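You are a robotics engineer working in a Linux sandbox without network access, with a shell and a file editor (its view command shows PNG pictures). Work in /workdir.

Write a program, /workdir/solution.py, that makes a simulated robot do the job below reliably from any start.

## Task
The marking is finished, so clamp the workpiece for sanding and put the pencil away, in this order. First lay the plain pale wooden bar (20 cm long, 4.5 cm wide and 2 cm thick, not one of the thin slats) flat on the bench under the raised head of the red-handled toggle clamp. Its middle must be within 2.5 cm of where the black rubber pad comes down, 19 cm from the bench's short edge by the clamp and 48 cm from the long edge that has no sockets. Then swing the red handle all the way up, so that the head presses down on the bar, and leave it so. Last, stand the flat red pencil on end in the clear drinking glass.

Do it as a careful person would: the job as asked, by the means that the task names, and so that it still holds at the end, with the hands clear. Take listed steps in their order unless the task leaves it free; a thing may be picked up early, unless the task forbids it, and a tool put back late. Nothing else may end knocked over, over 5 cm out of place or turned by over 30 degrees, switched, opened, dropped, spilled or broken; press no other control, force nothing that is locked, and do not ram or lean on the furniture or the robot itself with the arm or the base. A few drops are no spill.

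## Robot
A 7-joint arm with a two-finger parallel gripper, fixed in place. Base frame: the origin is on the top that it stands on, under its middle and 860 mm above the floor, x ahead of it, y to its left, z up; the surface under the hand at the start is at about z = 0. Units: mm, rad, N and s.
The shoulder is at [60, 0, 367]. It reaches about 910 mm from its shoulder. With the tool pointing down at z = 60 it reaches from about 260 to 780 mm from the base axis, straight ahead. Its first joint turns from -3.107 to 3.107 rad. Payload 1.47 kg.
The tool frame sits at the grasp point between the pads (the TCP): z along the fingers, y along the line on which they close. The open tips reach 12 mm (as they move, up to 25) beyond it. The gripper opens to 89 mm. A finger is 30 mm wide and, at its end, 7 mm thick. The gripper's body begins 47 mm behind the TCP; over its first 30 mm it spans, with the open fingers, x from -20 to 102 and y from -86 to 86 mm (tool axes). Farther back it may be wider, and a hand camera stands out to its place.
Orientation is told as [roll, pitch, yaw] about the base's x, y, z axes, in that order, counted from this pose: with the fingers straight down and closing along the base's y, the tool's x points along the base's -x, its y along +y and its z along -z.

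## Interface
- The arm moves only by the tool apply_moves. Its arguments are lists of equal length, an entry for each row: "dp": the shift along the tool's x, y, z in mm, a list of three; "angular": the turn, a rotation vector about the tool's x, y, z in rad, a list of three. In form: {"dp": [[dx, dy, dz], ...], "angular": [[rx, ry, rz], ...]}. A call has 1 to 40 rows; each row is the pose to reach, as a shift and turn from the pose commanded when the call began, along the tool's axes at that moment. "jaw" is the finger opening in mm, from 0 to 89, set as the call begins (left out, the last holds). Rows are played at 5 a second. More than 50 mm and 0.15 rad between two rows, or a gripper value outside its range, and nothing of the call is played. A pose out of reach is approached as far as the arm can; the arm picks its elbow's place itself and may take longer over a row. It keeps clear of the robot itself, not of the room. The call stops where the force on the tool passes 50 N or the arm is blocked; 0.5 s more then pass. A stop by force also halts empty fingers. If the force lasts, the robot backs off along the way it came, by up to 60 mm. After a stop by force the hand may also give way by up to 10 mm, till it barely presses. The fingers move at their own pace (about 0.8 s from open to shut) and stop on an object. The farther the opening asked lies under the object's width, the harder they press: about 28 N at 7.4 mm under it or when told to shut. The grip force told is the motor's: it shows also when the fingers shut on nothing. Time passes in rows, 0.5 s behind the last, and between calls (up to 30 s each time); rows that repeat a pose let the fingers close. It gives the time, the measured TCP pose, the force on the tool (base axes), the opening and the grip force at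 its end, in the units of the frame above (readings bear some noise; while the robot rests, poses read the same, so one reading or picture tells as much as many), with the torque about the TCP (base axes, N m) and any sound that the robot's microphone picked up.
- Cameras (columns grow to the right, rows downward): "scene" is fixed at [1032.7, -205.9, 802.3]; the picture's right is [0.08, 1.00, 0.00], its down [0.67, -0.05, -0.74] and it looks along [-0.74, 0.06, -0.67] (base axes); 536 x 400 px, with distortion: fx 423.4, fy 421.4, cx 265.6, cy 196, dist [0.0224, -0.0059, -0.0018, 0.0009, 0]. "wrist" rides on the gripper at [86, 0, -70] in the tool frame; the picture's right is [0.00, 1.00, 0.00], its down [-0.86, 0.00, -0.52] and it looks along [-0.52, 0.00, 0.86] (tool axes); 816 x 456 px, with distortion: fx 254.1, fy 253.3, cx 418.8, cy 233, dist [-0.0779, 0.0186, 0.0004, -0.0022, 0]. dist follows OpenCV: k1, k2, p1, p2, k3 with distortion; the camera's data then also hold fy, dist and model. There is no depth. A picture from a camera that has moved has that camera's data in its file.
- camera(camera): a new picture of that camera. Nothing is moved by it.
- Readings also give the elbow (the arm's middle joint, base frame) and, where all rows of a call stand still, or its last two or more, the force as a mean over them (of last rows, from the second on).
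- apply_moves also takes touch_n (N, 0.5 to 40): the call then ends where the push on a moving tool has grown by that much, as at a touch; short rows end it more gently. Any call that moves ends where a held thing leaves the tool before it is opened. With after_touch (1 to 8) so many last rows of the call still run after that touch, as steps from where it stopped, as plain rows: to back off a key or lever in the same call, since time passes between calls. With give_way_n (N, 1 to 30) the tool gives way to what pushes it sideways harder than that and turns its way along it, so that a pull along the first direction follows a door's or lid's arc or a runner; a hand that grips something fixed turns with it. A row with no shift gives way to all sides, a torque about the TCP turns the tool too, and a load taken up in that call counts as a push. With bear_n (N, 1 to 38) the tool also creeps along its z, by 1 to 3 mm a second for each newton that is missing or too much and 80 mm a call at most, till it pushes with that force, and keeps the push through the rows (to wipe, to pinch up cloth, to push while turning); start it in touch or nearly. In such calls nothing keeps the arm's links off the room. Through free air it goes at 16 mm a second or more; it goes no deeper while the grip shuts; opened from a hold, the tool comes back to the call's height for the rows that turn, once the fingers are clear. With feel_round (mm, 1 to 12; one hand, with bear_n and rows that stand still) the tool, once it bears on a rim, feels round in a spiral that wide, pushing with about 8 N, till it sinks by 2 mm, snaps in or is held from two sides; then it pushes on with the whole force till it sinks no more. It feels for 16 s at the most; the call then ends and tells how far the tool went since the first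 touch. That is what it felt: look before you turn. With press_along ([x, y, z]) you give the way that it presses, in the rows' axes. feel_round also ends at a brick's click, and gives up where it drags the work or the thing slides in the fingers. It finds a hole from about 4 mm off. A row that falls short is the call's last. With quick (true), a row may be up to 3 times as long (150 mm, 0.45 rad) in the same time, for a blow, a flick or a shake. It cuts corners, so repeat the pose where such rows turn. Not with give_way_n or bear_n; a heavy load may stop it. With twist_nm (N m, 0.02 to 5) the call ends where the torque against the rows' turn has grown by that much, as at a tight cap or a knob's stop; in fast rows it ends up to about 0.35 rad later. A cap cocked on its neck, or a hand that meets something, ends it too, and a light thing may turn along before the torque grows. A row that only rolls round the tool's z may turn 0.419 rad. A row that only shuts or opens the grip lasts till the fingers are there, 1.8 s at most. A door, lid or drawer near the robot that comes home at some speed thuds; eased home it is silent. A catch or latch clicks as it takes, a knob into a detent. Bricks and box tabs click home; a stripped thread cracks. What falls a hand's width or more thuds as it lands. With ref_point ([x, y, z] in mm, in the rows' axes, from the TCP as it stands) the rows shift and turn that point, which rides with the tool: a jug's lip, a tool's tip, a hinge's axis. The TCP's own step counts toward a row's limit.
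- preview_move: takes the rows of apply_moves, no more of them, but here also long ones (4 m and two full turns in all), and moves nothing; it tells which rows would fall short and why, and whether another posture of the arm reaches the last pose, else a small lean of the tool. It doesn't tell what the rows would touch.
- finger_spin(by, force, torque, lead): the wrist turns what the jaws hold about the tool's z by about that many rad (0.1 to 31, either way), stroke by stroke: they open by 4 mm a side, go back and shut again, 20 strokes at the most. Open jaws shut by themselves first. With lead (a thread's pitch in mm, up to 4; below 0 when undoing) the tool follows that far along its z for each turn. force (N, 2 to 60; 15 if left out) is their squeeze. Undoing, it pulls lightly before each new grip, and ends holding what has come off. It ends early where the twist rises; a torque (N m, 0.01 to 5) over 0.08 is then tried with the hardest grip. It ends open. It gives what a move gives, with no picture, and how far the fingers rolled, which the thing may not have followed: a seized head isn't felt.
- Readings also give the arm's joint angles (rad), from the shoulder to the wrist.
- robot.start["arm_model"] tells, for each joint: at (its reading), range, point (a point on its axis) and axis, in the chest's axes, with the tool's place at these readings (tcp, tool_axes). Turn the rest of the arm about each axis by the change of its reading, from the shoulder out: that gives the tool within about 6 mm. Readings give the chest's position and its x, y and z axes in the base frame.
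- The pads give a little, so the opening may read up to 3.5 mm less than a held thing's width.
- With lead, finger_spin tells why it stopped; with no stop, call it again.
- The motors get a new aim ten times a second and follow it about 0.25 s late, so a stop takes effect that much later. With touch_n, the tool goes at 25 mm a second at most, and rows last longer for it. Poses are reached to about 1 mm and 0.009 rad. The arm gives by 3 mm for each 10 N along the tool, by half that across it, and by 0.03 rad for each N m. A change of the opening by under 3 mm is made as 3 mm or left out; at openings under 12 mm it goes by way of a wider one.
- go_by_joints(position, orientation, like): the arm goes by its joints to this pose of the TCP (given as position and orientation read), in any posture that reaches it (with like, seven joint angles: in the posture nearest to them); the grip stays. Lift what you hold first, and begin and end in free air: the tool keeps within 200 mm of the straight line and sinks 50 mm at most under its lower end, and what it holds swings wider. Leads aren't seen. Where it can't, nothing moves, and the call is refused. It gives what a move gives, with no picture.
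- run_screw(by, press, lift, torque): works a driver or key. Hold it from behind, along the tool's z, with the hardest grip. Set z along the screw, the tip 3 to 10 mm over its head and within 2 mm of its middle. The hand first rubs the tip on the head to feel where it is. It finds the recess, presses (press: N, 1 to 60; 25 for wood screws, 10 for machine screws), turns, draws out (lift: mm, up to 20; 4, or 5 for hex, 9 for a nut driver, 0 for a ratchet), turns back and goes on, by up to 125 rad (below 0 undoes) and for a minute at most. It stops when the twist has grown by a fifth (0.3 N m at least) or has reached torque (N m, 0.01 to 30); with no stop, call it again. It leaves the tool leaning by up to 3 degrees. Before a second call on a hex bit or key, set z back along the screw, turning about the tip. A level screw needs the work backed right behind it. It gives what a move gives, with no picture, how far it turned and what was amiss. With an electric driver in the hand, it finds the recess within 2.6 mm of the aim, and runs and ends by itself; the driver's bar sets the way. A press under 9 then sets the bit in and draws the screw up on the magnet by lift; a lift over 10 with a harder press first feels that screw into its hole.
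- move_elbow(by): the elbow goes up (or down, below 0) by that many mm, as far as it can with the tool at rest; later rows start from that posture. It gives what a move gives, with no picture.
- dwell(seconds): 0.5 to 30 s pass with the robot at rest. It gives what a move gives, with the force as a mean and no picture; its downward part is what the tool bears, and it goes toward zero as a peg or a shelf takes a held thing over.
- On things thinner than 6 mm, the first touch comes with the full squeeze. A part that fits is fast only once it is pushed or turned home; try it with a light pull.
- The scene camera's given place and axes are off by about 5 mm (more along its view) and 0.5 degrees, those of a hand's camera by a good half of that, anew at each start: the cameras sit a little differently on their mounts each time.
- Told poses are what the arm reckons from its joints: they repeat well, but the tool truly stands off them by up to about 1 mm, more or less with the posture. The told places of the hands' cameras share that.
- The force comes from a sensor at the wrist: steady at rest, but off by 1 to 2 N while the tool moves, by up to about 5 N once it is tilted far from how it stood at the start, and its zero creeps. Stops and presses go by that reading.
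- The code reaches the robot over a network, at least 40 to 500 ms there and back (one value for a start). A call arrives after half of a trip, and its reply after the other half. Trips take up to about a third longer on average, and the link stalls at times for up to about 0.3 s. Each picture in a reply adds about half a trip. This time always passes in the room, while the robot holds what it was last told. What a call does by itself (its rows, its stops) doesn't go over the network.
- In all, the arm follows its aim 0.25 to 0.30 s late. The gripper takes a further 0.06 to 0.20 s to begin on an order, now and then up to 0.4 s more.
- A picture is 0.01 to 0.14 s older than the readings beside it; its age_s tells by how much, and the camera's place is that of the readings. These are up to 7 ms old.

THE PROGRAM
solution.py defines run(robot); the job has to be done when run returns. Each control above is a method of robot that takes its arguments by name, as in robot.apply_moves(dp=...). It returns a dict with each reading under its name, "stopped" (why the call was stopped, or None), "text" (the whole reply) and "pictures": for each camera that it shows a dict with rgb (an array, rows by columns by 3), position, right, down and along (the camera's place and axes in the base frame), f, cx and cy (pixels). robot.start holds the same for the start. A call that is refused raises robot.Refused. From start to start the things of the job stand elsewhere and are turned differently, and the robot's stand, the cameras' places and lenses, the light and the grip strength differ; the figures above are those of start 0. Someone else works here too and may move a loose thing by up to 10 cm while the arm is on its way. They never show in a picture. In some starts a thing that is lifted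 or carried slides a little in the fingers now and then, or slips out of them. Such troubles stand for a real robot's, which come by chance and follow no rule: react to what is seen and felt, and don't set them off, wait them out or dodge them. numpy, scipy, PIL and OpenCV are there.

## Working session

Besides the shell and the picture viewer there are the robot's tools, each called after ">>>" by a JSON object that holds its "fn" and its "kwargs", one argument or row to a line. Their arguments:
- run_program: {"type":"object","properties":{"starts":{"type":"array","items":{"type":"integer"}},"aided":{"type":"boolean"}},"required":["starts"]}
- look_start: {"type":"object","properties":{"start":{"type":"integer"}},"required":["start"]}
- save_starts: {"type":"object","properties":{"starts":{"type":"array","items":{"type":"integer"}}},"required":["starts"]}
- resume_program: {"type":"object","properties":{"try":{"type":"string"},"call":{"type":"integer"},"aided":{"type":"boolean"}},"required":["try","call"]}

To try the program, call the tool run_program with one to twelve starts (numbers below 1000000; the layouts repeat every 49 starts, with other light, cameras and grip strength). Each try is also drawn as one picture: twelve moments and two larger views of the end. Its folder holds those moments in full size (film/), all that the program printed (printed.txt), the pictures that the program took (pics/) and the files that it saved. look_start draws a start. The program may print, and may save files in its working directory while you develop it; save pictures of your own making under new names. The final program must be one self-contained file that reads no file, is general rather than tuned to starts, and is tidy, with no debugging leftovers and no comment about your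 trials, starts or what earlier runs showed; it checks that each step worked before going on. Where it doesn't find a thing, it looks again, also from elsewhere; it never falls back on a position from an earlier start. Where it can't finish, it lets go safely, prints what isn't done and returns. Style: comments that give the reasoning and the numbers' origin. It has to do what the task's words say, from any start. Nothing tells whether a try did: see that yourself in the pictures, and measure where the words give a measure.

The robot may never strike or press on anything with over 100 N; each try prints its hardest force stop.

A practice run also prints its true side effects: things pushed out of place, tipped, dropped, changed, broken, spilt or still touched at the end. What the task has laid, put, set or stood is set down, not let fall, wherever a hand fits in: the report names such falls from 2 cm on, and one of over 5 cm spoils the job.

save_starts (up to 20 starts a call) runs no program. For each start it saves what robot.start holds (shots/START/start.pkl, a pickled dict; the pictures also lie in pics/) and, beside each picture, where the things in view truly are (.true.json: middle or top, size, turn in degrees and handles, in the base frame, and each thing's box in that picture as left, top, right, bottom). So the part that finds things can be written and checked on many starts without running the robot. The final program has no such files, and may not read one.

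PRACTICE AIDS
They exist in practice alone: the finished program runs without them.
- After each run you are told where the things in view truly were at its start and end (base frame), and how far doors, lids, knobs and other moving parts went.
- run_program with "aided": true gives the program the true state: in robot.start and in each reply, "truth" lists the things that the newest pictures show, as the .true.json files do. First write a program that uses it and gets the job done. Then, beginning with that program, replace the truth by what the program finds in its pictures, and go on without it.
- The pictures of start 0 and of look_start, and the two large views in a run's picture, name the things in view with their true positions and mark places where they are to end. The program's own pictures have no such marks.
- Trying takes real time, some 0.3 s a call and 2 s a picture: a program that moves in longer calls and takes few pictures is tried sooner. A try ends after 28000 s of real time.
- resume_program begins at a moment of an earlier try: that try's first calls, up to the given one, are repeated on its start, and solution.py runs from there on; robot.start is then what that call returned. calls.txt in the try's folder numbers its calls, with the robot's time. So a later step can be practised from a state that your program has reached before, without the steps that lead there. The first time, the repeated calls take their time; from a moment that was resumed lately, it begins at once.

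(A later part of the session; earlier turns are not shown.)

```bash
cd /workdir/dev; cat p2_see.py | head -420
```

```text
# -------------------------------------------------------------------------------------- seeing
#
# Each thing is a set of probes at known 3-D points. A place is scored by reading the picture at
# these points and comparing neighbours, so neither exposure nor colour cast enters.

class View:
    """A picture without lens distortion, as maps that are NaN where the bench can't be seen."""

    def __init__(self, picture, hand=None):
        """hand: for the wrist camera, the tool's pose and the fingers' opening."""
        rgb = np.asarray(picture["rgb"], np.float32)
        lens = np.array([[picture["f"], 0, picture["cx"]],
                         [0, picture.get("fy", picture["f"]), picture["cy"]], [0, 0, 1]])
        margin = 40  # px by which the straightened picture may outgrow the bent one
        ideal = lens + [[0, 0, margin], [0, 0, margin], [0, 0, 0]]
        size = (rgb.shape[1] + 2 * margin, rgb.shape[0] + 2 * margin)
        bend = cv2.initUndistortRectifyMap(lens, np.array(picture.get("dist", np.zeros(5)), float),
                                           None, ideal, size, cv2.CV_32FC1)
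        # The 10 grey levels keep the grain in black parts from counting as colour.
        logs = np.log(cv2.GaussianBlur(rgb, (0, 0), 0.6) + 10)
        red, green, blue = (cv2.remap(logs[..., i].copy(), *bend, cv2.INTER_LINEAR, borderValue=np.nan)
                            for i in range(3))
        self.position = np.array(picture["position"], float)
        axes = Rotation.from_matrix([picture["right"], picture["down"], picture["along"]]).as_matrix()
        self.matrix = ideal @ np.c_[axes, -axes @ self.position]
        self.hand = hand
        if hand:
            green[self.hand_outline(size) > 0] = np.nan
        # Wood gets darker from red to green to blue in even steps; red paint drops at once.
        self.maps = {"light": (red + green + blue) / 3, "red": red - 2 * green + blue,
                     "grey": blue - red + 0 * green}

    def pixels(self, points):
        seen = np.asarray(points) @ self.matrix[:, :3].T + self.matrix[:, 3]
        return seen[..., :2] / np.maximum(seen[..., 2:], 1.0)

    def hand_outline(self, size):
        """The pixels that the fingers and the palm cover, a little generously."""
        (position, axes), opening = self.hand
        tip, inner = tip_reach(opening), opening / 2 - 1
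        parts = [[(-25, 25), (-50, 50), (-110, -46)]]
        for side in (-1, 1):
            parts += [[(-17, 17), (side * inner, side * (inner + thick)), (tip - far, tip - near)]
                      for thick, near, far in ((10, -1, 20), (14, 20, 44), (21, 44, 60), (34, 58, 85))]
        mask = np.zeros(size[::-1], np.uint8)
        for spans in parts:
            corners = self.pixels(position + np.array(list(itertools.product(*spans))) @ axes.T)
            cv2.fillConvexPoly(mask, cv2.convexHull(corners.round().astype(np.int32)), 1)
        return mask

    def read(self, name, places, probes):
        """A map's values for probes (..., 3) of a thing at each of the places (n, 3): (n, ...)."""
        x, y, z = probes.reshape(-1, 3).T
        ex, ey, ez, shift = self.matrix.T[:, :, None]
        # Picture coordinates are linear in x, y, cos(yaw) and sin(yaw) till they are divided by depth.
        weights = np.stack([ex + 0 * x, ey + 0 * x, ex * x + ey * y, ey * x - ex * y, ez * z + shift], 1)
        terms = np.c_[places[:, :2], np.cos(places[:, 2]), np.sin(places[:, 2]), np.ones(len(places))]
        column, row, depth = terms.astype(np.float32) @ weights.astype(np.float32)
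        depth = np.maximum(depth, 1.0)
        values = cv2.remap(self.maps[name], column / depth, row / depth, cv2.INTER_LINEAR, borderValue=np.nan)
        return values.reshape(len(places), *probes.shape[:-1])

    def at(self, name, points):
        """A map's values at points (n, ..., 3)."""
        where = self.pixels(points).astype(np.float32).reshape(len(points), -1, 2)
        values = cv2.remap(self.maps[name], where, None, cv2.INTER_LINEAR, borderValue=np.nan)
        return values.reshape(points.shape[:-1])


def agreement(contrast, usual, hidden=0.0):
    """How well probes show a contrast, over the last axis: 0 for none, near 1 from the usual on."""
    return np.where(np.isfinite(contrast), np.tanh(np.maximum(contrast, 0) / usual), hidden).mean(-1)


def outline_probes(length, width, height, reaches):
    """Probes at these distances outside a rectangle: (distance, side or end, station, 3)."""
    stations = np.linspace(-0.44, 0.44, 6)
    probes = np.full((len(reaches), 4, len(stations), 3), float(height))
    for i, out in enumerate(reaches):
        for edge, side in enumerate((-1, 1)):
            probes[i, edge, :, 0], probes[i, edge, :, 1] = stations * length, side * (width / 2 + out)
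            probes[i, edge + 2, :, 0], probes[i, edge + 2, :, 1] = side * (length / 2 + out), stations * 0.7 * width
    return probes


def outline_score(contrast, usual):
    """The worse side and the worse end count extra, which rules out the slats: they are shorter."""
    edges = agreement(contrast, usual, hidden=0.25)
    return 0.6 * edges.mean(1) + 0.25 * edges[:, :2].min(1) + 0.15 * edges[:, 2:].min(1)


def bar_score(view, places, reach):
    """The bar's top is lighter than the shade round it.

    At a far end the bar hides that shade, and the step is small, or only a thin dark line."""
    probes = outline_probes(BAR_LENGTH, BAR_WIDTH, BAR_HEIGHT, (-reach, reach / 3, reach))
    inside, edge, outside = np.moveaxis(view.read("light", places, probes), 1, 0)
    return outline_score(inside - np.minimum(edge, outside), np.array([[0.25], [0.25], [0.12], [0.12]]))


def pencil_score(view, places, reach):
    """The pencil's sides are as red as its top, so its outline is that at half its height."""
    probes = outline_probes(PENCIL_RED, PENCIL_WIDTH, PENCIL_HEIGHT / 2, (-reach, reach))
    inside, outside = np.moveaxis(view.read("red", places, probes), 1, 0)
    return outline_score(inside - outside, 0.3)


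def glass_score(view, places, reach):
    """Clear glass shows little but its rim, which is a thin dark ring."""
    radii = GLASS_RADIUS - 1 + np.array([-reach - 2, 0, reach + 2])
    probes = radii[:, None, None] * heading(np.arange(24) * np.pi / 12) + GLASS_HEIGHT * UP
    inside, rim, outside = np.moveaxis(view.read("light", places, probes), 1, 0)
    return agreement(np.minimum(inside, outside) - rim, 0.12)


def foot_score(view, places, reach):
    """The clamp's foot is a grey steel plate of 50 by 70 mm."""
    inside, outside = np.moveaxis(view.read("grey", places, outline_probes(50, 70, 3, (-reach, reach))), 1, 0)
    return agreement(inside - outside, 0.2).mean(1)


def grey_patch_score(view, places):
    """A cheap hint of the foot, whichever way it is turned."""
    grey = view.read("grey", places, np.array([20, 60])[:, None, None] * heading(np.arange(12) * np.pi / 6))
    return agreement(grey[:, 0] - grey[:, 1], 0.2)


def handle_score(view, places, reach, angle):
    """The handle's red grip is 18 mm thick, and runs from 52 to 122 mm from the pivot."""
    pairs = [[lever_point(angle, along, 0, side * (9 + out)) for out in (-reach, reach)]
             for side in (-1, 1) for along in (62, 78, 94, 110)]
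    pairs += [[lever_point(angle, 122 + out, across) for out in (-reach, reach)] for across in (-4, 4)]
    red = view.read("red", places, np.array(pairs))
    return agreement(red[..., 0] - red[..., 1], 0.3)


def clamp_score(view, places, reach):
    """The open clamp: foot, handle, and the black pad of 20 mm on the raised head."""
    pad = lever_point(HANDLE_DOWN, -20, 80)
    probes = pad + np.array([10 - reach, 10 + reach])[:, None, None] * heading(np.linspace(-np.pi, 0, 5))
    inside, outside = np.moveaxis(view.read("light", places, probes), 1, 0)
    return (0.45 * foot_score(view, places, reach) + 0.35 * handle_score(view, places, reach, HANDLE_DOWN)
            + 0.2 * agreement(outside - inside, 0.5))


# How a thing is searched for: its score, the rough grid, and the least score that counts from
# close by. That lies between what the thing itself and what the slats, tray and stains score.
Kind = namedtuple("Kind", "score step yaws least")
KINDS = {"bar": Kind(bar_score, 6.0, np.radians(np.arange(0, 180, 4)), 0.62),
         "pencil": Kind(pencil_score, 6.0, np.radians(np.arange(0, 180, 5)), 0.72),
         "glass": Kind(glass_score, 2.0, [0.0], 0.52),
         "clamp": Kind(clamp_score, 6.0, np.radians(np.arange(0, 360, 6)), 0.62)}


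def spots_round(centre, radius, step):
    """A grid of points (x, y) that fills a circle."""
    offsets = np.stack(np.meshgrid(*[np.arange(-radius, radius, step)] * 2), -1).reshape(-1, 2)
    return offsets[np.hypot(*offsets.T) < radius] + centre[:2]


def in_batches(function, places):
    return np.concatenate([function(places[i:i + 8000]) for i in range(0, len(places), 8000)] + [[]])


def climb(score, start, reach):
    """From a place up to the nearest top of score(places, reach), on ever finer grids."""
    best = np.array(start, float)
    grid = np.array(list(itertools.product((0, -1, 1, -2, 2), repeat=3))) * (0.6, 0.6, 0.006) * reach
    for shrink in (1, 0.5, 0.25, 0.125):
        scores = score(best + shrink * grid, reach)
        best = best + shrink * grid[scores.argmax()]
    return float(scores.max()), Place(*best)


def sightings(name, view, spots):
    """The likeliest places of a thing round these spots (x, y), with their scores, best first."""
    kind = KINDS[name]
    score = functools.partial(kind.score, view)
    places = np.c_[spots, np.zeros(len(spots))]
    column, row = view.pixels(places).T
    rows, columns = view.maps["light"].shape
    places = places[(column > 0) & (column < columns) & (row > -60) & (row < rows)]
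    if name == "clamp":
        places = places[in_batches(functools.partial(grey_patch_score, view), places) > 0.35]
    places = np.c_[np.repeat(places[:, :2], len(kind.yaws), 0), np.tile(kind.yaws, len(places))]
    scores = in_batches(lambda some: score(some, kind.step), places)
    found = []
    while len(found) < 6 and (scores > 0).any():
        rough = places[scores.argmax()]
        scores[np.hypot(*(places - rough)[:, :2].T) < 20] = 0
        _, place = climb(score, rough, 4.0)
        # Long edges fit anywhere along them, and faint ends don't show on the rough grid.
        line = place + np.arange(-50, 51)[:, None] * heading(place.yaw)
        found.append(climb(score, line[score(line, 2.5).argmax()], 2.0))
    return sorted(found, reverse=True)


def leads(name, views, spots):
    """The three places where a thing most likely is, from far away. Pictures that agree add up."""
    seen = [(score - KINDS[name].least + 0.25, view.hand is not None, place)
            for view in views for score, place in sightings(name, view, spots)]
    seen = [sighting for sighting in seen if sighting[0] > 0]
    ranked = []
    while seen and len(ranked) < 3:
        groups = [[s for s in seen if apart(s[2], place) < 25] for _, _, place in seen]
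        best = max(groups, key=lambda group: sum(s[0] ** 2 for s in group))
        # The hand camera is nearer and its own place better known, so it is the one to go by.
        ranked.append(max(best, key=lambda s: s[0] + 0.2 * s[1])[2])
        seen = [s for s in seen if s not in best]
    return ranked


def recognise(name, view, spots, known=None):
    """A thing's place round these spots, or None.

    Where it was known to lie a moment ago, less evidence will do: the fingers and their shadow
    may cover some of it."""
    found = sightings(name, view, spots)
    if known:
        score = functools.partial(KINDS[name].score, view)
        fit, place = climb(score, climb(score, known, 4.0)[1], 2.0)
        found.append((fit + 0.15, place))
    fit, place = max(found, default=(0.0, None))
    return place if fit >= KINDS[name].least else None


def halfway(a, b):
    return Place((a.x + b.x) / 2, (a.y + b.y) / 2, a.yaw + wrap(b.yaw - a.yaw) / 2)


def handle_angle(view, clamp):
    """The handle's angle over level, or None if it isn't seen."""
    angles = np.radians(np.arange(30, 96))
    scores = [handle_score(view, np.array([clamp]), 4.0, angle)[0] for angle in angles]
    if max(scores) < 0.6:
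        return None
    # From above, the first 30 degrees of the swing run along the line of sight. They are taken for
    # the lower stop, since a grip made there is deep enough to catch the handle in all of them.
    angle = angles[np.argmax(scores)]
    return min(angle, HANDLE_UP) if angle > HANDLE_DOWN + np.radians(33) else HANDLE_DOWN


# The pencil in the hand: its free length from the pads' lowest corner on, and its angle from the
# tool's x toward its z.
Held = namedtuple("Held", "free tilt")


def held_line(held):
    """The free end of the held pencil's red part and its direction, in the tool's frame."""
    direction = heading(held.tilt)[..., [0, 2, 1]]
    # The corner is 1 mm over the bench as the fingers shut, so 2.5 mm under the pencil's axis.
    corner = (-FINGER_HALF_WIDTH + 1.5, 0, tip_reach(PENCIL_WIDTH) - 2)
    return corner + np.asarray(held.free)[..., None] * direction, direction


def pencil_in_hand(view, last):
    """How the pencil sits in the hand, or None if it isn't seen there.

    It can slide and turn between the pads. A shift to the side takes up the camera's own offset."""
    position, axes = view.hand[0]
    frees, tilts, sides = np.array(list(itertools.product(
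        last.free + np.arange(-33, 34, 1.5), last.tilt + np.radians(np.arange(-30, 31, 1.5)), range(-5, 6)))).T
    ends, directions = held_line(Held(frees, tilts))
    outline = outline_probes(PENCIL_RED, PENCIL_WIDTH, 0, (-1.5, 1.5))
    along, aside = outline[..., 0, None, None], outline[..., 1, None, None]
    probes = ends + (along - PENCIL_RED / 2) * directions + (aside + sides[:, None]) * (0, 1, 0)
    inside, outside = np.moveaxis(view.at("red", position + np.moveaxis(probes, 3, 0) @ axes.T), 1, 0)
    scores = outline_score(inside - outside, 1.0)
    if scores.max() < 0.4:
        return None
    return Held(*np.average([frees, tilts], 1, np.exp(40 * (scores - scores.max()))))


def pencil_in_glass(views, glass):
    """Whether all views show red along one line from the glass's floor up through its mouth."""
    feet, mouths = spots_round(middle(glass), 30.0, 5.0), spots_round(middle(glass), GLASS_MOUTH, 4.0)
    feet, mouths = np.insert(feet, 2, GLASS_FLOOR, 1), np.insert(mouths, 2, GLASS_HEIGHT, 1)
    ways = (mouths[:, None] - feet).reshape(-1, 1, 3)
    ways /= np.linalg.norm(ways, axis=2, keepdims=True)
    probes = np.tile(feet, (len(mouths), 1))[:, None] + np.linspace(0.15, 0.9, 8)[:, None] * PENCIL_RED * ways
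    # Most probes fall on the bench, so their median is the wood's own redness.
    reds = [view.at("red", probes) for view in views]
    scores = [agreement(red - np.nanmedian(red) - 0.2, 0.3, hidden=0.5) for red in reds]
    return bool(np.min(scores, 0).max() > 0.7)
```

```bash
cd /workdir/dev; sed -n 1,380p p3_job.py
```

```text
# ------------------------------------------------------------------------------------- the job

# Openings leave about 10 mm a side: three times what the hand camera's place may be off by.
BAR_OPENING, PENCIL_OPENING, HANDLE_OPENING = 66.0, 34.0, 50.0
OVER_RIM = 130.0  # a height for the pencil's end that clears the rim even with its point and a slide
RIM_GAP = 5.0  # how far the pencil is left to tip onto the rim: just over the cameras' error
WIDTHS = {"bar": BAR_WIDTH, "pencil": PENCIL_WIDTH}
CAMERA_IN_TOOL = np.array([86.0, 0.0, -70.0])
LOOSE_THINGS = ("bar", "pencil", "glass")
SHOVE = 130.0  # how far round its last place a thing is looked for: someone may move it by 10 cm

# A grip on a lying thing: the tool's yaw over the thing's, how far from its middle the finger's
# lowest part is (toward the camera's side), and the tool's lean. At the edge of the arm's reach
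# the fingers may also come down askew, by twist, and turn the thing square as they shut.
Grip = namedtuple("Grip", "flip offset lean twist", defaults=[0.0])


def squared(place, grip):
    """Where a thing lies once the fingers have shut on it."""
    along = place.yaw + grip.flip
    x, y, _ = middle(place) + grip.offset * (heading(along) - heading(along + grip.twist))
    return Place(x, y, place.yaw + grip.twist)


def opening_for(width, grip):
    """An opening with 10 mm to spare on each side, also where the 30 mm wide fingers stand askew."""
    return min(89.0, (width + 20 + 24 * abs(np.sin(grip.twist))) / np.cos(grip.twist))


def grip_pose(place, grip, opening, height):
    """The pose for a grip, with the lowest finger corner at this height."""
    yaw = place.yaw + grip.flip
    axes = tool_axes(yaw, grip.lean)
    lowest = axes @ (-FINGER_HALF_WIDTH * np.sign(grip.lean), 0, tip_reach(opening))
    return middle(place) + grip.offset * heading(yaw) + height * UP - lowest, axes


def approach_path(place, grip, opening):
    """Down to a grip from 110 mm up, where the camera has the whole thing in view."""
    return [grip_pose(squared(place, grip), grip, opening, height) for height in (110, 75, 40, 20, 0)]


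def carry_path(start, grip, route, height):
    """Poses that carry the bar level, this high over the bench, along a route of places."""
    places = [start]
    for place in route:
        count = int(max(apart(places[-1], place) / 35, abs(place.yaw - places[-1].yaw) / 0.25)) + 1
        places += [Place(*p) for p in np.linspace(places[-1], place, count + 1)[1:]]
    return [grip_pose(place, grip, BAR_WIDTH, 1 + height) for place in places]


def in_tool(pose, points):
    return (points - pose[0]) @ pose[1]


def bar_balls(place, pose):
    """Tool-frame balls that fill the bar, which lies at place when the tool is at pose."""
    radius = BAR_HEIGHT / 2
    x, y = BAR_LENGTH / 2 - radius, BAR_WIDTH / 2 - radius
    ends = [in_tool(pose, to_base(place, [(-x, side, radius), (x, side, radius)])) for side in (-y, y)]
    return np.concatenate([rod_balls(start, end, radius, 11) for start, end in ends])


def pencil_balls(held):
    """Tool-frame balls that fill a held pencil; its point may be at the free end."""
    end, direction = held_line(held)
    return rod_balls(end - PENCIL_RED * direction, end + (PENCIL_POINT - 5) * direction, 5.0, 10)


def load_middles(path, load):
    return placed(load, *map(np.array, zip(*path)))[..., :3].mean(-2)


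def pencil_as_gripped(grip):
    return Held(PENCIL_RED / 2 - grip.offset, grip.lean)


def pencil_path(held, stations):
    """Poses that carry the pencil through stations: its middle's x and y, its free end's height,
    and that end's yaw and dip."""
    states = [np.array(stations[0], float)]
    for station in stations[1:]:
        change = station - states[-1]
        count = int(max(np.hypot(*change[:2]) / 35, np.abs(change[3:]).max() / 0.25)) + 1
        states += list(np.linspace(states[-1], station, count + 1)[1:])
    end, direction = held_line(held)
    path = []
    for x, y, height, yaw, dip in states:
        axes = tool_axes(yaw, held.tilt - dip)
        centre = np.array([x, y, height + PENCIL_RED / 2 * np.sin(dip)])
        path.append((centre - axes @ (end - PENCIL_RED / 2 * direction), axes))
    return path


class Job:
    def __init__(self, robot):
        self.robot = robot
        self.arm = Arm(robot)
        self.clamp = None
        self.handle = HANDLE_DOWN
        self.lever_touched = False  # since its angle was last seen
        self.places = dict.fromkeys(LOOSE_THINGS)  # as last seen
        self.leads = {name: [] for name in LOOSE_THINGS}  # other places where a thing may be
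        self.felt = {name: [] for name in WIDTHS}  # blocks for what a finger met beside a thing
        self.in_hand = None      # how the pencil is held
        self.sight_error = None  # by how much the camera misjudges that
        self.taken_at = None     # the pose in which the pencil was gripped
        self.pencil_stands = False
        self.surveys = 0

    # ---- what is known

    def blocks(self, *without):
        """All that the arm has to keep clear of, but for the named things."""
        if self.clamp is None:
            # Till the bench is known, stay above the tallest tool on it (220 mm).
            return STAND + [box(Place(0, 0, 0), (-2000, -2000, 0), (2000, 2000, 230))]
        bar, pencil, glass = (self.places[name] for name in ("bar", "pencil", "glass"))
        things = {"head": head_blocks(self.clamp, self.handle),
                  "handle": handle_blocks(self.clamp, self.handle)}
        if bar:
            things["bar"] = [Block(bar, BAR_LENGTH / 2, BAR_WIDTH / 2, 0.0, BAR_HEIGHT, 0.0)]
        if pencil and not self.in_hand:
            things["pencil"] = [Block(pencil, PENCIL_RED / 2 + 5, PENCIL_WIDTH / 2, 0.0, PENCIL_HEIGHT, 0.0)]
        if glass:
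            top = GLASS_FLOOR + PENCIL_RED + PENCIL_POINT if self.pencil_stands else GLASS_HEIGHT
            things["glass"] = [cylinder(glass.x, glass.y, GLASS_RADIUS + 1, top)]
        loose = [block for name, some in things.items() if name not in without for block in some]
        return STAND + [box(self.clamp, *corners) for corners in FITTINGS] + sum(self.felt.values(), loose)

    def open_bench(self, name, centre, radius):
        """The spots round a point at which a loose thing can lie: on the bench, not in a fitting."""
        spots = spots_round(centre, radius, KINDS[name].step)
        u, v, _ = to_local(self.clamp, np.insert(spots, 2, 0, 1)).T
        free = (u > SHORT_EDGE) & (v > LONG_EDGE) & (v < 250)  # the back board begins at 250
        for low, high in FITTINGS:
            free &= (u < low[0]) | (u > high[0]) | (v < low[1]) | (v > high[1])
        return spots[free]

    def fall_risk(self, middles):
        """A cost for carrying a thing's middle along these points.

        What slips may bounce about as far as it falls, and beyond the bench's edge it is lost."""
        u, v, height = to_local(self.clamp, middles).T
        inside = np.minimum(u - SHORT_EDGE, v - LONG_EDGE)
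        return float((0.5 * np.clip(1 - inside / (40 + height), 0, 3) + height / 800).sum())

    def bar_in_place(self):
        # The task allows 25 mm. Half of that is asked for at first, so that a second measurement,
        # once the clamp is shut, doesn't contradict the first.
        bar, allowed = self.places["bar"], 21.0 if self.clamp_is_shut() else 12.0
        return bool(bar) and np.linalg.norm(to_local(self.clamp, middle(bar)) - PAD_SPOT) < allowed

    def clamp_is_shut(self):
        # The lever snaps home from about 12 degrees short of its stop, so it can't rest nearer.
        return self.handle > HANDLE_UP - np.radians(9)

    def undone(self):
        done = {"laying the bar under the clamp": self.clamp is not None and self.bar_in_place(),
                "shutting the clamp": self.clamp_is_shut(),
                "standing the pencil in the glass": self.pencil_stands}
        return [name for name, is_done in done.items() if not is_done]

    # ---- looking

    def look(self, camera="wrist"):
        picture = self.robot.camera(camera=camera)["pictures"][camera]
        return View(picture, (self.arm.pose, self.arm.opening) if camera == "wrist" else None)

    def follow(self, name, view):
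        """Where a thing is now that was seen a moment ago, or None."""
        last = self.places[name]
        place = recognise(name, view, self.open_bench(name, middle(last), SHOVE), known=last)
        # Both ends look alike: keep the sense that the plans were made for.
        return place and place._replace(yaw=last.yaw + wrap(place.yaw - last.yaw, np.pi))

    def survey(self):
        """Pictures of all the bench in reach, from high up; each round looks from other places.

        With the hand turned aside, the picture's long way takes in the stand's foot too."""
        bearings, radius, aside = [((-1.0, 0.0, 1.0), 400, 0.0), ((-1.4, -0.5, 0.4, 1.3), 400, np.pi / 2),
                                   ((-1.4, -0.5, 0.5, 1.4), 470, 0.0)][self.surveys % 3]
        self.surveys += 1
        views = []
        for bearing in bearings[::-1] if self.arm.pose[0][1] > 0 else bearings:
            # With the tool leaning by 30 degrees, the hand camera looks straight down.
            position = self.arm.model.shoulder * (1, 1, 0) + radius * heading(bearing) + 380 * UP
            options = [Option(0.0, [(position, tool_axes(bearing + way * aside, np.radians(30)))], None)
                       for way in (1, -1)]
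            try:
                self.arm.begin(options, self.blocks())
            except NoWay:
                continue
            views.append(self.look())
            # With the arm at either side, the fixed camera sees what the arm hid at the other.
            if bearing in (bearings[0], bearings[-1]):
                views.append(self.look("scene"))
        return views

    def note_leads(self, name, views):
        centre = to_base(self.clamp, (330, -150, 0))  # the middle of the bench's free half
        self.leads[name] = leads(name, views, self.open_bench(name, centre, 700.0))
        self.places[name] = self.leads[name].pop(0) if self.leads[name] else None

    def look_down_on(self, point, height, unlike=None):
        """A picture from about straight above a point; with unlike, with the hand turned from that view."""
        blocks, options = self.blocks(), []
        outward = heading(np.arctan2(*(point - self.arm.model.shoulder)[1::-1]))
        for yaw, lean, out, higher in itertools.product(np.arange(12) * np.pi / 6, (15, 30), (0, 70, -70), (0, 60)):
            axes = tool_axes(yaw, np.radians(lean))
            eye = point * (1, 1, 0) + out * outward + (height + higher) * UP
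            path = [(eye - axes @ CAMERA_IN_TOOL, axes)]
            # The less the tool leans, the farther from the fingers is the point in the picture.
            cost = lean / 20 + abs(out) / 50 + higher / 60 + path_crowding(path, self.arm.opening, blocks, self.arm.load)
            if unlike:
                cost += 1.5 * (1 + axes[:, 1] @ unlike.hand[0][1][:, 1])
            options.append(Option(cost, path, None))
        self.arm.begin(options, blocks)
        return self.look()

    def see_close(self, name, guess):
        """A view from above a guessed place, and where it shows the thing (or None)."""
        for _ in range(2):
            view = self.look_down_on(middle(guess), 330)
            place = recognise(name, view, self.open_bench(name, middle(guess), SHOVE))
            if place is None or apart(place, guess) < 60:
                break
            guess = place
        return view, place

    def locate(self, name):
        """Make sure of a thing's place from close by; search the bench if it isn't there."""
        for searches_left in (2, 1, 0):
            for guess in filter(None, [self.places[name]] + self.leads[name]):
                try:
                    view, place = self.see_close(name, guess)
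                except NoWay:
                    continue
                if place:
                    if name in self.felt and apart(place, guess) > 20:
                        self.felt[name] = []
                    self.places[name], self.leads[name] = place, []
                    return view
            if searches_left:
                self.note_leads(name, self.survey())
        raise Retry(f"the {name} isn't seen")

    def measure_glass(self):
        """Two pictures with the hand turned half round, so that the camera's offset evens out."""
        first = self.locate("glass")
        second = self.look_down_on(middle(self.places["glass"]) + 50 * first.hand[0][1][:, 1], 330, unlike=first)
        place = self.follow("glass", second)
        if place:
            self.places["glass"] = halfway(place, self.places["glass"]) if apart(place, self.places["glass"]) < 15 else place
        return first, second

    def inspect_clamp(self):
        """See how the lever stands and where the bar lies."""
        view = self.look_down_on(to_base(self.clamp, (0, -25, 0)), 320)
        if self.lever_touched:
            angle = handle_angle(view, self.clamp)
            if angle is None:
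                raise Retry("the clamp's lever isn't seen")
            self.handle, self.lever_touched = angle, False
        place = self.follow("bar", view)
        if place:
            self.places["bar"] = place
        else:
            self.locate("bar")

    def measure_clamp(self, guess):
        """The clamp's place from two pictures with the hand turned half round, or None."""
        view, places = None, []
        for _ in range(2):
            view = self.look_down_on(middle(guess), 330, unlike=view)
            guess = recognise("clamp", view, spots_round(middle(guess), 60.0, KINDS["clamp"].step))
            if guess is None:
                return None
            places.append(guess)
        return halfway(*places)

    def find_things(self):
        self.arm.set_jaw(89)
        views = self.survey()
        for guess in leads("clamp", views, spots_round(self.arm.model.shoulder, 950.0, KINDS["clamp"].step)):
            try:
                self.clamp = self.measure_clamp(guess)
            except NoWay:
                continue
            if self.clamp:
                break
        else:
            raise Retry("the clamp isn't seen")
        for name in LOOSE_THINGS:
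            self.note_leads(name, views)

    # ---- handling

    def back_off(self, *without):
        """Draw the hand up or back into free air, whichever way is clearer."""
        pose, blocks = self.arm.pose, self.blocks(*without)
        inward = -heading(np.arctan2(*(pose[0] - self.arm.model.shoulder)[1::-1]))
        ways = []
        for direction in (UP, -pose[1][:, 2], UP - pose[1][:, 2], UP + 0.4 * inward, UP - 0.4 * inward):
            path = between(pose, shifted(pose, 110 * direction / np.linalg.norm(direction)), 8)
            hand = np.r_[palm_balls(self.arm.opening), finger_balls(self.arm.opening)]
            gaps = clearance(placed(hand, *map(np.array, zip(*path))), blocks)
            ways.append((float(np.minimum(gaps, 25).sum()) + 10 * direction[2] / np.linalg.norm(direction), path))
        for _, path in sorted(ways, key=lambda way: -way[0]):
            if path[-1][0][2] > pose[0][2] and self.arm.reaches(path):
                self.arm.move(path[-1], step=15.0)
                return

    def pick(self, name, options):
        """Grip a lying thing by the best of the options, looking again on the way down."""
        planned, width = self.places[name], WIDTHS[name]
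        option = self.arm.begin(options, self.blocks())
        grip = option.choice[0]
        opening = opening_for(width, grip)
        self.arm.set_jaw(opening)
        # The second look is from just above the thing, so that a late shove is still noticed.
        for height in (110, 45):
            self.arm.must_move(grip_pose(squared(self.places[name], grip), grip, opening, height), step=15.0)
            seen = self.follow(name, self.look())
            along, across, _ = to_local(planned, middle(seen or planned))
            if seen is None or abs(along) > 20 or abs(across) > 12 or abs(seen.yaw - planned.yaw) > 0.12:
                self.places[name] = seen or planned
                raise Retry(f"the {name} isn't where it was")
            # From this low its sides are seen better than from above, but its ends worse.
            self.places[name] = Place(*to_base(seen, (-along, 0, 0))[:2], seen.yaw)
        place = squared(self.places[name], grip)
        self.arm.must_move(grip_pose(place, grip, opening, 28), step=10.0)
        # Feel for the bench, or for a slat (5 mm) that lies close beside the thing. The pencil is
        # too thin to be gripped from a slat's top, unless it lies on that slat.
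        contact = grip_pose(place, grip, opening, 0)[0][2]
        self.arm.feel_down(contact - 3, 3.0)
        landed = self.arm.pose[0][2] - contact
        if landed > (3.0 if name == "pencil" and not self.felt[name] else 9.0):
            x, y, _ = grip_pose(place, grip._replace(lean=0.0), opening, 0)[0]
            self.felt[name].append(Block(Place(x, y, place.yaw), 5.0, opening / 2 + 7, 0.0, landed, 0.0))
            raise Retry(f"a finger met something beside the {name}")
        # The tips come forward as they shut; leave them 1 mm of air on top of that.
        rise = tip_drop(width, grip.lean) - tip_drop(opening, grip.lean) + 1.0
        self.arm.move(shifted(self.arm.pose, rise * UP))
        self.arm.set_jaw(0)
        self.places[name] = place
        view = self.look()
        seen = self.follow(name, view)
        if not self.holds(width) or (seen and apart(seen, place) > 25):
            self.arm.set_jaw(opening)
            raise Retry(f"the fingers didn't close on the {name} as planned")
        return option.choice, view

    def holds(self, width):
        # The pads give, so the opening reads up to 3.5 mm under the width.
        return -4.5 < self.arm.opening - width < 3

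    def put_down(self):
        """Set what the hand holds on whatever is under it, and let go."""
        if self.arm.load is not None and self.arm.opening > 4:
            lowest = over_bench(placed(self.arm.load, *self.arm.pose))
            try:
                self.arm.feel_down(self.arm.pose[0][2] - lowest - 10, 4.0)
            except Retry:
                pass
        self.arm.set_jaw(min(89.0, max(self.arm.opening + 20, PENCIL_OPENING)))
        self.arm.load = self.in_hand = None

    # ---- the bar

    def bar_options(self, grips, spots, entries):
        """Grips on the bar, each with its best ways to lie crosswise at one of the spots.

        Spots, and the entries from which they are come to, are (u, v) in the clamp's frame."""
        lying, options = self.places["bar"], []
        blocks, firm = self.blocks("bar"), self.blocks("bar", "pencil")
        crosswise = lying.yaw + wrap(self.clamp.yaw - lying.yaw, np.pi)
        for flip, (offset, lean, twist), spot, half_turns in itertools.product((0.0, np.pi), grips, spots, (0, 1, -1)):
            grip = Grip(flip, offset, np.radians(lean), np.radians(twist))
            bar, opening = squared(lying, grip), opening_for(BAR_WIDTH, grip)
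```

```bash
cd /workdir/dev; sed -n 381,740p p3_job.py; cat p9_log.py; cat build.sh; cat lib.py; cat t_res.py
```

```text
            goal = Place(*to_base(self.clamp, (*spot, 0))[:2], crosswise + half_turns * np.pi)
            down = approach_path(lying, grip, opening)
            load = bar_balls(bar, grip_pose(bar, grip, BAR_WIDTH, 1))
            laid = grip_pose(goal, grip, BAR_WIDTH, 1)
            # A finger may land on the pencil, which only makes the grip shallower.
            cost = (path_crowding(down, opening, firm) + min(path_crowding(down, opening, blocks), 2.0)
                    + path_crowding([laid, backed(laid, 40)], BAR_OPENING, firm)
                    + path_crowding([laid], BAR_WIDTH, blocks, load)
                    + abs(lean) / 25 + abs(offset) / 15 + abs(twist) / 5 + 0.5 * abs(goal.yaw - bar.yaw))
            if not np.isfinite(cost):
                continue
            routes = []
            for u, v in entries:
                entry = Place(*to_base(self.clamp, (spot[0] + u, spot[1] + v, 0))[:2], goal.yaw)
                halfway = (np.array(bar) + entry) / 2
                detours = halfway + 130 * heading(self.clamp.yaw + np.arange(4) * np.pi / 2)
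                routes += [[entry]] + [[Place(*detour), entry] for detour in detours]
            # Low is safe: should the bar slip, it hardly falls. Over the glass is the last resort.
            ways = []
            for height, dislike in ((18, 0.0), (30, 0.3), (125, 4.0)):
                if ways and min(way.cost for way in ways) < cost + dislike + 0.8:
                    break
                for route in routes:
                    path = carry_path(bar, grip, route, height) + carry_path(route[-1], grip, [goal], min(height, 30))
                    length = sum(apart(a, b) for a, b in zip([bar] + route, route + [goal]))
                    risk = path_crowding(path[1:], BAR_WIDTH, blocks, load) + self.fall_risk(load_middles(path, load))
                    ways.append(Option(cost + dislike + length / 500 + risk, down + path + [laid], (grip, path)))
            options += sorted(ways, key=lambda way: way.cost)[:6]
        return options

    def bar_to_clamp(self):
        """The head comes down on the bar's middle, so the hand takes it near an end. And the raised
        head hangs over the spot, so the bar comes in level: from the front, a corner or lengthwise."""
        return self.bar_options(((60, 0, 0), (70, 0, 0), (48, -12, 0), (60, -12, 0), (-80, 42, 0)),
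                                [PAD_SPOT[:2]], ((0, -55), (50, -40), (-50, -40), (125, -5), (-125, -5)))

    def bar_to_open_bench(self):
        """Any grip will do to bring the bar to a spot where it can be taken anew."""
        here = to_local(self.clamp, middle(self.places["bar"]))[:2]
        spots = [spot for spot in ((150, -100), (200, -200), (300, -120), (60, -250), (320, -300))
                 if np.linalg.norm(here - spot) > 60]
        grips = [*itertools.product((0, -35, 35, -70, 70, -88), (0, 25), [0]),
                 *itertools.product((0, -60), [40], (-22, 22))]
        options = self.bar_options(grips, spots, [(0, 0)])
        pad = to_base(self.clamp, PAD_SPOT)
        return [o._replace(cost=o.cost + np.linalg.norm(o.path[-1][0] - pad) / 100) for o in options]

    def lay_bar(self):
        # The glass is the one loose thing that is tall enough to be knocked over in passing.
        self.locate("glass")
        self.locate("bar")
        if self.bar_in_place():
            return
        try:
            (grip, path), _ = self.pick("bar", self.bar_to_clamp())
        except NoWay:
            (grip, path), _ = self.pick("bar", self.bar_to_open_bench())
        gripped, expected = self.arm.pose, grip_pose(self.places["bar"], grip, BAR_WIDTH, 1)
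        self.arm.load = bar_balls(self.places["bar"], gripped)
        higher = (gripped[0][2] - expected[0][2]) * UP
        path = [shifted(pose, higher) for pose in path]
        try:
            self.arm.must_move((np.r_[gripped[0][:2], path[0][0][2]], gripped[1]), step=6.0)
            # Anything that the bar brushes ends the move.
            self.arm.must_move(*path[1:], step=20.0, touch_n=8.0)
            if not self.holds(BAR_WIDTH):
                raise Retry("the bar has slipped")
        finally:
            (x, y, _), = load_middles([self.arm.pose], self.arm.load)
            self.places["bar"] = Place(x, y, np.arctan2(*self.arm.pose[1][1::-1, 0]))
            self.put_down()
        self.back_off("bar")

    # ---- the clamp

    def swing_options(self):
        """Grips on the red handle, each with its arc up round the pivot.

        The closing line keeps its place on the handle (rolled round it by `roll`). The hand may
        turn about that line as the handle rises, since the pads let it."""
        frame = turn(UP, self.clamp.yaw)
        blocks = self.blocks("head", "handle")
        angles = np.linspace(self.handle, HANDLE_UP, int((HANDLE_UP - self.handle) / 0.06) + 2)
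        options = []
        for radius, roll, steep, lag, flip in itertools.product(
                (100, 80), np.radians((0, -20, 20, -38, 38)), np.radians((-15, 10, 35, 55)),
                np.radians((0, 20, 40, 55)), (1, -1)):
            path = []
            for angle in angles:
                # steep: how far the fingers point down along the handle instead of square to it
                pitch = steep + lag * (angle - HANDLE_DOWN) / (HANDLE_UP - HANDLE_DOWN)
                axes = frame @ turn((1, 0, 0), angle) @ turn((0, 1, 0), roll) @ turn((1, 0, 0), -pitch) \
                    @ tool_axes(flip * np.pi / 2)
                # The handle lies 8 mm beyond the TCP, which is 17 mm in from the tips.
                path.append((to_base(self.clamp, lever_point(angle, radius)) - 8 * axes[:, 2], axes))
            way_in, way_out = [backed(path[0], d) for d in (80, 40)], [backed(path[-1], d) for d in (40, 80)]
            cost = (1.5 * abs(roll) + 0.8 * lag + 0.4 * abs(steep) + (100 - radius) / 60
                    + path_crowding(way_in + path[::3] + way_out, HANDLE_OPENING, blocks)
                    + path_crowding(way_in + path[:1], HANDLE_OPENING, head_blocks(self.clamp, self.handle))
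                    + path_crowding(path[-1:] + way_out, HANDLE_OPENING, head_blocks(self.clamp, HANDLE_UP)))
            options.append(Option(cost, way_in + path[::3] + path[-1:] + way_out, path))
        return options

    def shut_clamp(self):
        self.inspect_clamp()
        if not self.bar_in_place() or self.clamp_is_shut():
            return
        self.arm.set_jaw(HANDLE_OPENING)
        arc = self.arm.begin(self.swing_options(), self.blocks()).choice
        self.lever_touched = True
        try:
            self.arm.must_move(backed(arc[0], 40), step=15.0)
            self.arm.must_move(arc[0], step=5.0, touch_n=6.0)
            self.arm.set_jaw(0)
            if not 10 < self.arm.opening < 30:
                raise Retry("the fingers didn't close on the handle")
            self.arm.move(*arc[1:])
            self.handle = HANDLE_UP
        finally:
            self.arm.set_jaw(HANDLE_OPENING)
            self.arm.move(backed(self.arm.pose, 80), step=15.0)

    def open_clamp(self):
        """Take back a clamping that missed the bar's middle.

        The toggle holds harder than the pads' friction, so shut fingers push the handle over."""
        blocks, options = self.blocks("head", "handle"), []
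        for yaw, lean in itertools.product(np.arange(8) * np.pi / 4, np.radians((0, 25, 45))):
            axes = tool_axes(self.clamp.yaw + yaw, lean)
            # 22 mm are half the handle, half a finger and a little air at the handle's lower stop.
            arc = [(to_base(self.clamp, lever_point(angle, 100, 22)) - tip_reach(0) * axes[:, 2], axes)
                   for angle in np.linspace(self.handle + 0.15, HANDLE_DOWN, 20)]
            way_in, way_out = [backed(arc[0], 70), arc[0]], backed(arc[-1], 70)
            cost = (lean + 0.5 * abs(np.sin(yaw)) + path_crowding(way_in, 0.0, self.blocks())
                    + path_crowding(arc[::4] + [arc[-1], way_out], 0.0, blocks))
            options.append(Option(cost, way_in + arc[4::5] + [way_out], arc))
        self.arm.set_jaw(0)
        arc = self.arm.begin(options, self.blocks()).choice
        self.lever_touched = True
        self.arm.must_move(arc[0], step=8.0, touch_n=6.0)
        self.arm.move(*arc[1:])
        self.handle = HANDLE_DOWN
        self.arm.move(backed(self.arm.pose, 70), step=15.0)
        self.arm.set_jaw(HANDLE_OPENING)

    # ---- the pencil

    def standing_pose(self, in_hand, stance, height, gap=17.0):
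        """The pose that has the red part's free end at this height in the glass.

        The stance is the hand's yaw and the pencil's lean away from the hand. Standing on the
        floor, the pencil would be this gap short of the rim on that side."""
        (end, _), (yaw, lean) = held_line(in_hand), stance
        axes = tool_axes(yaw, in_hand.tilt + lean - np.pi / 2)
        foot = GLASS_MOUTH - PENCIL_HEIGHT / 2 - gap - (GLASS_HEIGHT - GLASS_FLOOR) * np.tan(lean)
        return middle(self.places["glass"]) - foot * heading(yaw) + height * UP - axes @ end, axes

    def standing_options(self, in_hand):
        """The pencil leans by 5 degrees like the glass's wall, or by more if the arm needs that.

        Each way begins 80 mm short of the glass, where the camera has the whole rim in view."""
        glass, load, options = self.places["glass"], pencil_balls(in_hand), []
        rim = [cylinder(*(middle(glass) + GLASS_RADIUS * way)[:2], 1.0, GLASS_HEIGHT)
               for way in heading(np.arange(16) * np.pi / 8)]
        blocks = self.blocks("glass", "pencil") + rim
        for yaw, (lean, dislike) in itertools.product(np.arange(24) * np.pi / 12, ((5, 0.0), (20, 4.0))):
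            stance = (yaw, np.radians(lean))
            path = [shifted(self.standing_pose(in_hand, stance, height), 80 * heading(yaw)) for height in (145, 115)]
            path += [self.standing_pose(in_hand, stance, height) for height in (OVER_RIM, 95, 55)]
            path += [self.standing_pose(in_hand, stance, GLASS_FLOOR, RIM_GAP)]
            path += [backed(path[-1], 35), backed(path[-1], 70)]
            cost = (dislike + path_crowding(path, PENCIL_OPENING, blocks) + path_crowding(path[:2], PENCIL_WIDTH, blocks, load)
                    + self.fall_risk(load_middles(path[:2], load)))
            options.append(Option(cost, path, stance))
        return options

    def low_routes(self):
        """Ways into the glass for the gripped pencil, such that it never has far to fall before:
        flat and just over the bench to some spot, where it is turned upright, and so to the glass."""
        (here,), load = load_middles([self.arm.pose], self.arm.load), self.arm.load
        yaw = np.arctan2(*self.arm.pose[1][1::-1, 0])
        glass, blocks, options = middle(self.places["glass"]), self.blocks(), []
        spots = [here, *(here + 90 * heading(np.arange(4) * np.pi / 2)), *(glass + 170 * heading(np.arange(8) * np.pi / 4))]
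        for way_in, _ in self.arm.rank(self.standing_options(self.in_hand), self.blocks("glass"))[:14]:
            (beside,), dip = load_middles(way_in.path[1:2], load), np.pi / 2 - way_in.choice[1]
            short_way = wrap(way_in.choice[0] - yaw)
            turns = [short_way] + [short_way - np.sign(short_way) * 2 * np.pi] * int(abs(short_way) > 1.8)
            for spot, change, (flat, upright) in itertools.product(spots, turns, ((0, 0.4), (0.6, 1))):
                carry = pencil_path(self.in_hand, [(*here[:2], 25, yaw, 0), (*spot[:2], 25, yaw + flat * change, 0),
                                                   (*spot[:2], 30, yaw + upright * change, dip),
                                                   (*beside[:2], 30, yaw + change, dip)])
                cost = way_in.cost + path_crowding(carry[1:], PENCIL_WIDTH, blocks, load) + self.fall_risk(load_middles(carry, load))
                options.append(Option(cost, carry + way_in.path[1:], (way_in.choice, carry + way_in.path[1:2])))
        return options

    def pencil_options(self):
        """Grips near either end with a leaning tool, so that the hand needn't lie level over the
        glass. From 35 degrees on, the hand camera also sees the pencil's free end."""
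        pencil, blocks, options = self.places["pencil"], self.blocks("pencil"), []
        for lean in (35, 45, 55):
            in_hand = pencil_as_gripped(Grip(0.0, -48.0, np.radians(lean)))
            standing = self.arm.rank(self.standing_options(in_hand), blocks)
            for flip, offset, twist in itertools.product((0.0, np.pi), (-48.0, -38.0), (0, -25, 25, -50, 50)):
                grip = Grip(flip, offset, np.radians(lean), np.radians(twist))
                opening = opening_for(PENCIL_WIDTH, grip)
                path = approach_path(pencil, grip, opening)
                swept = [to_base(squared(pencil, grip._replace(twist=part * grip.twist)), [(-70, 0, 4), (70, 0, 4)])
                         for part in (0.3, 0.6, 1.0)]
                swept = np.concatenate([rod_balls(*ends, 7.0, 8) for ends in swept])
                cost = (path_crowding(path, opening, blocks) + (lean - 35) / 20 + (offset + 48) / 10
                        + (standing[0][0].cost if standing else np.inf))
                if twist:
                    cost += 2 + abs(twist) / 15 + float(crowding(clearance(swept, blocks)))
                options.append(Option(cost, path, (grip,)))
        return options

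    def check_pencil_in_hand(self, view):
        """It may have slid or turned between the pads. If the picture doesn't tell, touch will."""
        if not self.holds(PENCIL_WIDTH):
            raise Retry("the pencil has slipped")
        seen = pencil_in_hand(view, self.in_hand)
        if seen:
            self.in_hand = Held(*(seen - self.sight_error))
            self.arm.load = pencil_balls(self.in_hand)

    def take_pencil(self):
        self.locate("pencil")
        (grip,), view = self.pick("pencil", self.pencil_options())
        self.in_hand, self.taken_at = pencil_as_gripped(grip), self.arm.pose
        # While it lies on the bench, its seat is known better than the camera can tell.
        self.sight_error = np.subtract(pencil_in_hand(view, self.in_hand) or self.in_hand, self.in_hand)
        self.arm.load = pencil_balls(self.in_hand)

    def carry_pencil(self):
        """Lift it and bring it upright to just short of the glass, low if the arm can. Gives the stance."""
        route = self.arm.best_from_here(self.low_routes(), self.blocks())
        self.arm.must_move(shifted(self.arm.pose, 20 * UP), step=5.0)
        if route is None:
            self.arm.must_move(shifted(self.arm.pose, 60 * UP), step=15.0)
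            return self.travel_to_glass()
        stance, path = route.choice
        self.arm.must_move(*path, step=20.0)
        return stance

    def travel_to_glass(self):
        way_in = self.arm.begin(self.standing_options(self.in_hand), self.blocks())
        self.arm.must_move(way_in.path[1], step=10.0)
        return way_in.choice

    def stand_pencil(self):
        # A pencil that has slipped from the hand may have landed in the glass.
        self.pencil_stands = pencil_in_glass(self.measure_glass(), self.places["glass"])
        if self.pencil_stands:
            return
        self.take_pencil()
        stance = self.carry_pencil()
        view = self.look()
        self.check_pencil_in_hand(view)
        # This slanted view is only good for telling whether the glass has been moved.
        seen = self.follow("glass", view)
        if seen is None or apart(seen, self.places["glass"]) > 15:
            self.measure_glass()
            stance = self.travel_to_glass()
        self.lower_pencil(stance)
        self.arm.set_jaw(PENCIL_OPENING)
        self.arm.load = self.in_hand = self.places["pencil"] = None
        self.pencil_stands = True
        self.arm.move(backed(self.arm.pose, 70), step=8.0)
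        views = self.look(), self.look_down_on(middle(self.places["glass"]), 400)
        self.places["glass"] = self.follow("glass", views[1]) or self.places["glass"]
        self.pencil_stands = pencil_in_glass(views, self.places["glass"])

    def lower_pencil(self, stance):
        """From just short of the glass, over its rim and down till the pencil stands on its floor."""
        aim = self.standing_pose(self.in_hand, stance, OVER_RIM)
        self.arm.must_move(shifted(aim, 70 * heading(stance[0])), aim, step=10.0)
        self.check_pencil_in_hand(self.look())
        aim = self.standing_pose(self.in_hand, stance, OVER_RIM)
        self.arm.must_move(aim, step=10.0)
        # Slowly, and only as far as a first touch, which would be on the rim if the aim is off.
        inside = self.standing_pose(self.in_hand, stance, GLASS_FLOOR + 25)[0][2]
        met_rim = self.arm.feel_down(inside, 3.0) and self.arm.pose[0][2] > inside + 15
        if not met_rim:
            # Glass is slippery: only close to the wall does the pencil stay steep once it is let go.
            self.arm.move(self.standing_pose(self.in_hand, stance, GLASS_FLOOR + 25, RIM_GAP), step=2.0, touch_n=2.5)
        if met_rim or not self.arm.feel_down(inside - 42, 3.0):
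            self.arm.must_move((np.r_[self.arm.pose[0][:2], aim[0][2]], aim[1]), step=6.0)
            raise Retry("the pencil didn't find the glass's floor")

    def put_pencil_back(self):
        """Lay it where it was taken from, which is known to be free and in reach."""
        path = [shifted(self.taken_at, height * UP) for height in (110, 50)]
        self.arm.begin([Option(0.0, path, None)], self.blocks())
        self.arm.must_move(path[-1], step=10.0, touch_n=3.0)
        self.put_down()

    # ---- the order of things

    def next_step(self):
        if self.clamp is None:
            return self.find_things
        if self.lever_touched:
            return self.inspect_clamp
        if not self.bar_in_place():
            return self.open_clamp if self.handle > HANDLE_DOWN else self.lay_bar
        if not self.clamp_is_shut():
            return self.shut_clamp
        if not self.pencil_stands:
            return self.stand_pencil
        return None

    def recover(self):
        """After a mishap: empty the hand and get it into free air."""
        if self.in_hand and self.holds(PENCIL_WIDTH):
            self.put_pencil_back()
        if self.in_hand:
            # The arm stops when a thing leaves the hand, so it has fallen about here.
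            (x, y, _), = load_middles([self.arm.pose], self.arm.load)
            self.places["pencil"] = Place(x, y, 0.0)
            self.arm.load = self.in_hand = None
            self.arm.set_jaw(PENCIL_OPENING)
        if self.clamp and self.arm.pose[0][2] < 130:
            self.back_off("bar", "pencil")

    def work(self):
        attempts, shaken = Counter(), False
        while (step := self.recover if shaken else self.next_step()):
            attempts[step] += 1
            if attempts[step] > (30 if shaken else 9):
                raise GiveUp(f"{step.__name__} didn't succeed")
            # What has failed twice is tried with other viewpoints and grips.
            self.arm.variety = 2.0 if attempts[step] > 2 else 0.0
            try:
                step()
                shaken = False
            except (Retry, self.robot.Refused) as trouble:
                print(f"{step.__name__}: {trouble}")
                shaken = True


def run(robot):
    job = Job(robot)
    try:
        job.work()
    except GiveUp as trouble:
        print(f"Giving up: {trouble}")
        if job.arm.load is not None:
            job.put_down()
            job.back_off()
    print("Not done: " + ", ".join(job.undone()) if job.undone() else "The job is done.")


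import pickle as _pk, time as _tm, sys as _sys
_run=run
TR=globals().get('TR',{})
class _Spy:
    def __init__(s,r):
        s._r=r; s.start=r.start; s.Refused=r.Refused; s.n=0; s.k=0; s.last=r.start; s.peak=0
        for t in r.start.get('truth',[]) or []: TR[t['name']]=t
        _pk.dump({k:v for k,v in r.start.items() if k!='pictures'},open('start.pkl','wb'))
    def __getattr__(s,n):
        f=getattr(s._r,n)
        def g(**k):
            s.k+=1
            st=[];fr=_sys._getframe(1)
            while fr:
                if fr.f_code.co_filename==g.__code__.co_filename: st.append(fr.f_code.co_name)
                fr=fr.f_back
            st='/'.join(x for x in st[::-1] if x not in('run','work','must_move','move','<module>'))
            try: o=f(**k)
            except s.Refused as e: print(f'  #{s.k} {st} {n} REFUSED {e}'); raise
            for t in o.get('truth',[]) or []: TR[t['name']]=t
            if n=='camera':
                p=dict(o['pictures'][k['camera']]); p['rgb']=cv2.imencode('.png',np.ascontiguousarray(p['rgb']))[1]
                _pk.dump(dict(pic=p,camera=k['camera'],reading={a:b for a,b in s.last.items() if a not in('pictures','truth','arm_model')},truth=dict(TR),seen=[t['name'] for t in o.get('truth',[]) or []],stack=st,call=s.k),open(f'v{s.n:03d}.pkl','wb')); print(f'  #{s.k} {st} PIC v{s.n:03d} {k["camera"]}'); s.n+=1
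            elif n=='preview_move':
                if 'would fall short' in o: print(f'  #{s.k} {st} PREVIEW',o['text'])
            else:
                s.last=o
                print(f'  #{s.k} {st} {n[:5]} t={o["t"]} p={o["position"]} F={o["contact_force"]} w={o["gripper_width"]} q={np.round(o["joint angles"],1).tolist()}',('like '+str(np.round(k['like'],1).tolist())) if 'like' in k and np.abs(np.array(k['like'])-o['joint angles']).max()>.2 else '',(o['stopped'] or '')[:70],*[l for l in o['text'].split('\n') if 'sound' in l or 'hear' in l])
            return o
        return g
def run(robot):
    import io,contextlib
    t=_tm.process_time(); buf=io.StringIO()
    try:
        with contextlib.redirect_stdout(buf): _run(_Spy(robot))
    finally:
        _pk.dump(TR,open('end.pkl','wb')); open('log.txt','w').write(buf.getvalue())
        print('\n'.join(l[:200] for l in buf.getvalue().split('\n') if l and (not l.startswith('  ') or 'REFUSED' in l))[-900:]); print('cpu',round(_tm.process_time()-t))
#!/bin/bash
# build.sh truth | log | final
cd /workdir/dev
case $1 in
truth) cat p0_head.py p1_robot.py p2_truth.py p3_job.py p9_log.py;;
log) cat p0_head.py p1_robot.py p2_see.py p3_job.py p9_log.py;;
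final) cat p0_head.py p1_robot.py p2_see.py p3_job.py;;
esac > ../solution.py
exec(''.join(open('/workdir/dev/'+f).read() for f in('p0_head.py','p1_robot.py','p2_see.py')))
from ds import *
from sheet import sheet
def mkview(v):
    r=v['reading']
    pose=(np.array(r['position'],float),Rotation.from_euler('xyz',r['orientation']).as_matrix()@TOOL_DOWN)
    return View(v['pic'],(pose,r['gripper_width']) if v['camera']=='wrist' else None)
def tplace(v,k):
    t=v['truth'].get(NAMES[k])
    if not t: return None
    if k=='cl': return Place(t['pivot'][0],t['pivot'][1],np.arctan2(t['axis'][1],t['axis'][0]))
    return Place(t['centre'][0],t['centre'][1],np.radians(t['yaw']))
import sys,glob,pickle,os,numpy as np
from common import NAMES
for d in sorted(sum([glob.glob(f'/workdir/runs/{a}*') for a in sys.argv[1:]],[])):
    if not os.path.exists(d+'/end.pkl'): continue
    T=pickle.load(open(d+'/end.pkl','rb')); L=open(d+'/log.txt').read()
    if not T: print(os.path.basename(d),'no truth'); continue
    c=T[NAMES['cl']]; a=np.array(c['axis'][:2]); R=np.array([a,[-a[1],a[0]]]); b=R@(np.array(T[NAMES['bar']]['centre'][:2])-c['pivot'][:2])-(0,-80)
    p=T[NAMES['pen']]
    print(os.path.basename(d),'bar',b.round(),'lever',c['now'],'pen tilt',p.get('tilt'),p.get('foot_top_z'),'remeasure' if 'stand_pencil/travel_to_glass' in L else '','highcarry' if 'carry_pencil/travel_to_glass' in L else '','surveys',L.count('survey/look PIC'),'preview',L.count('PREVIEW'))
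```

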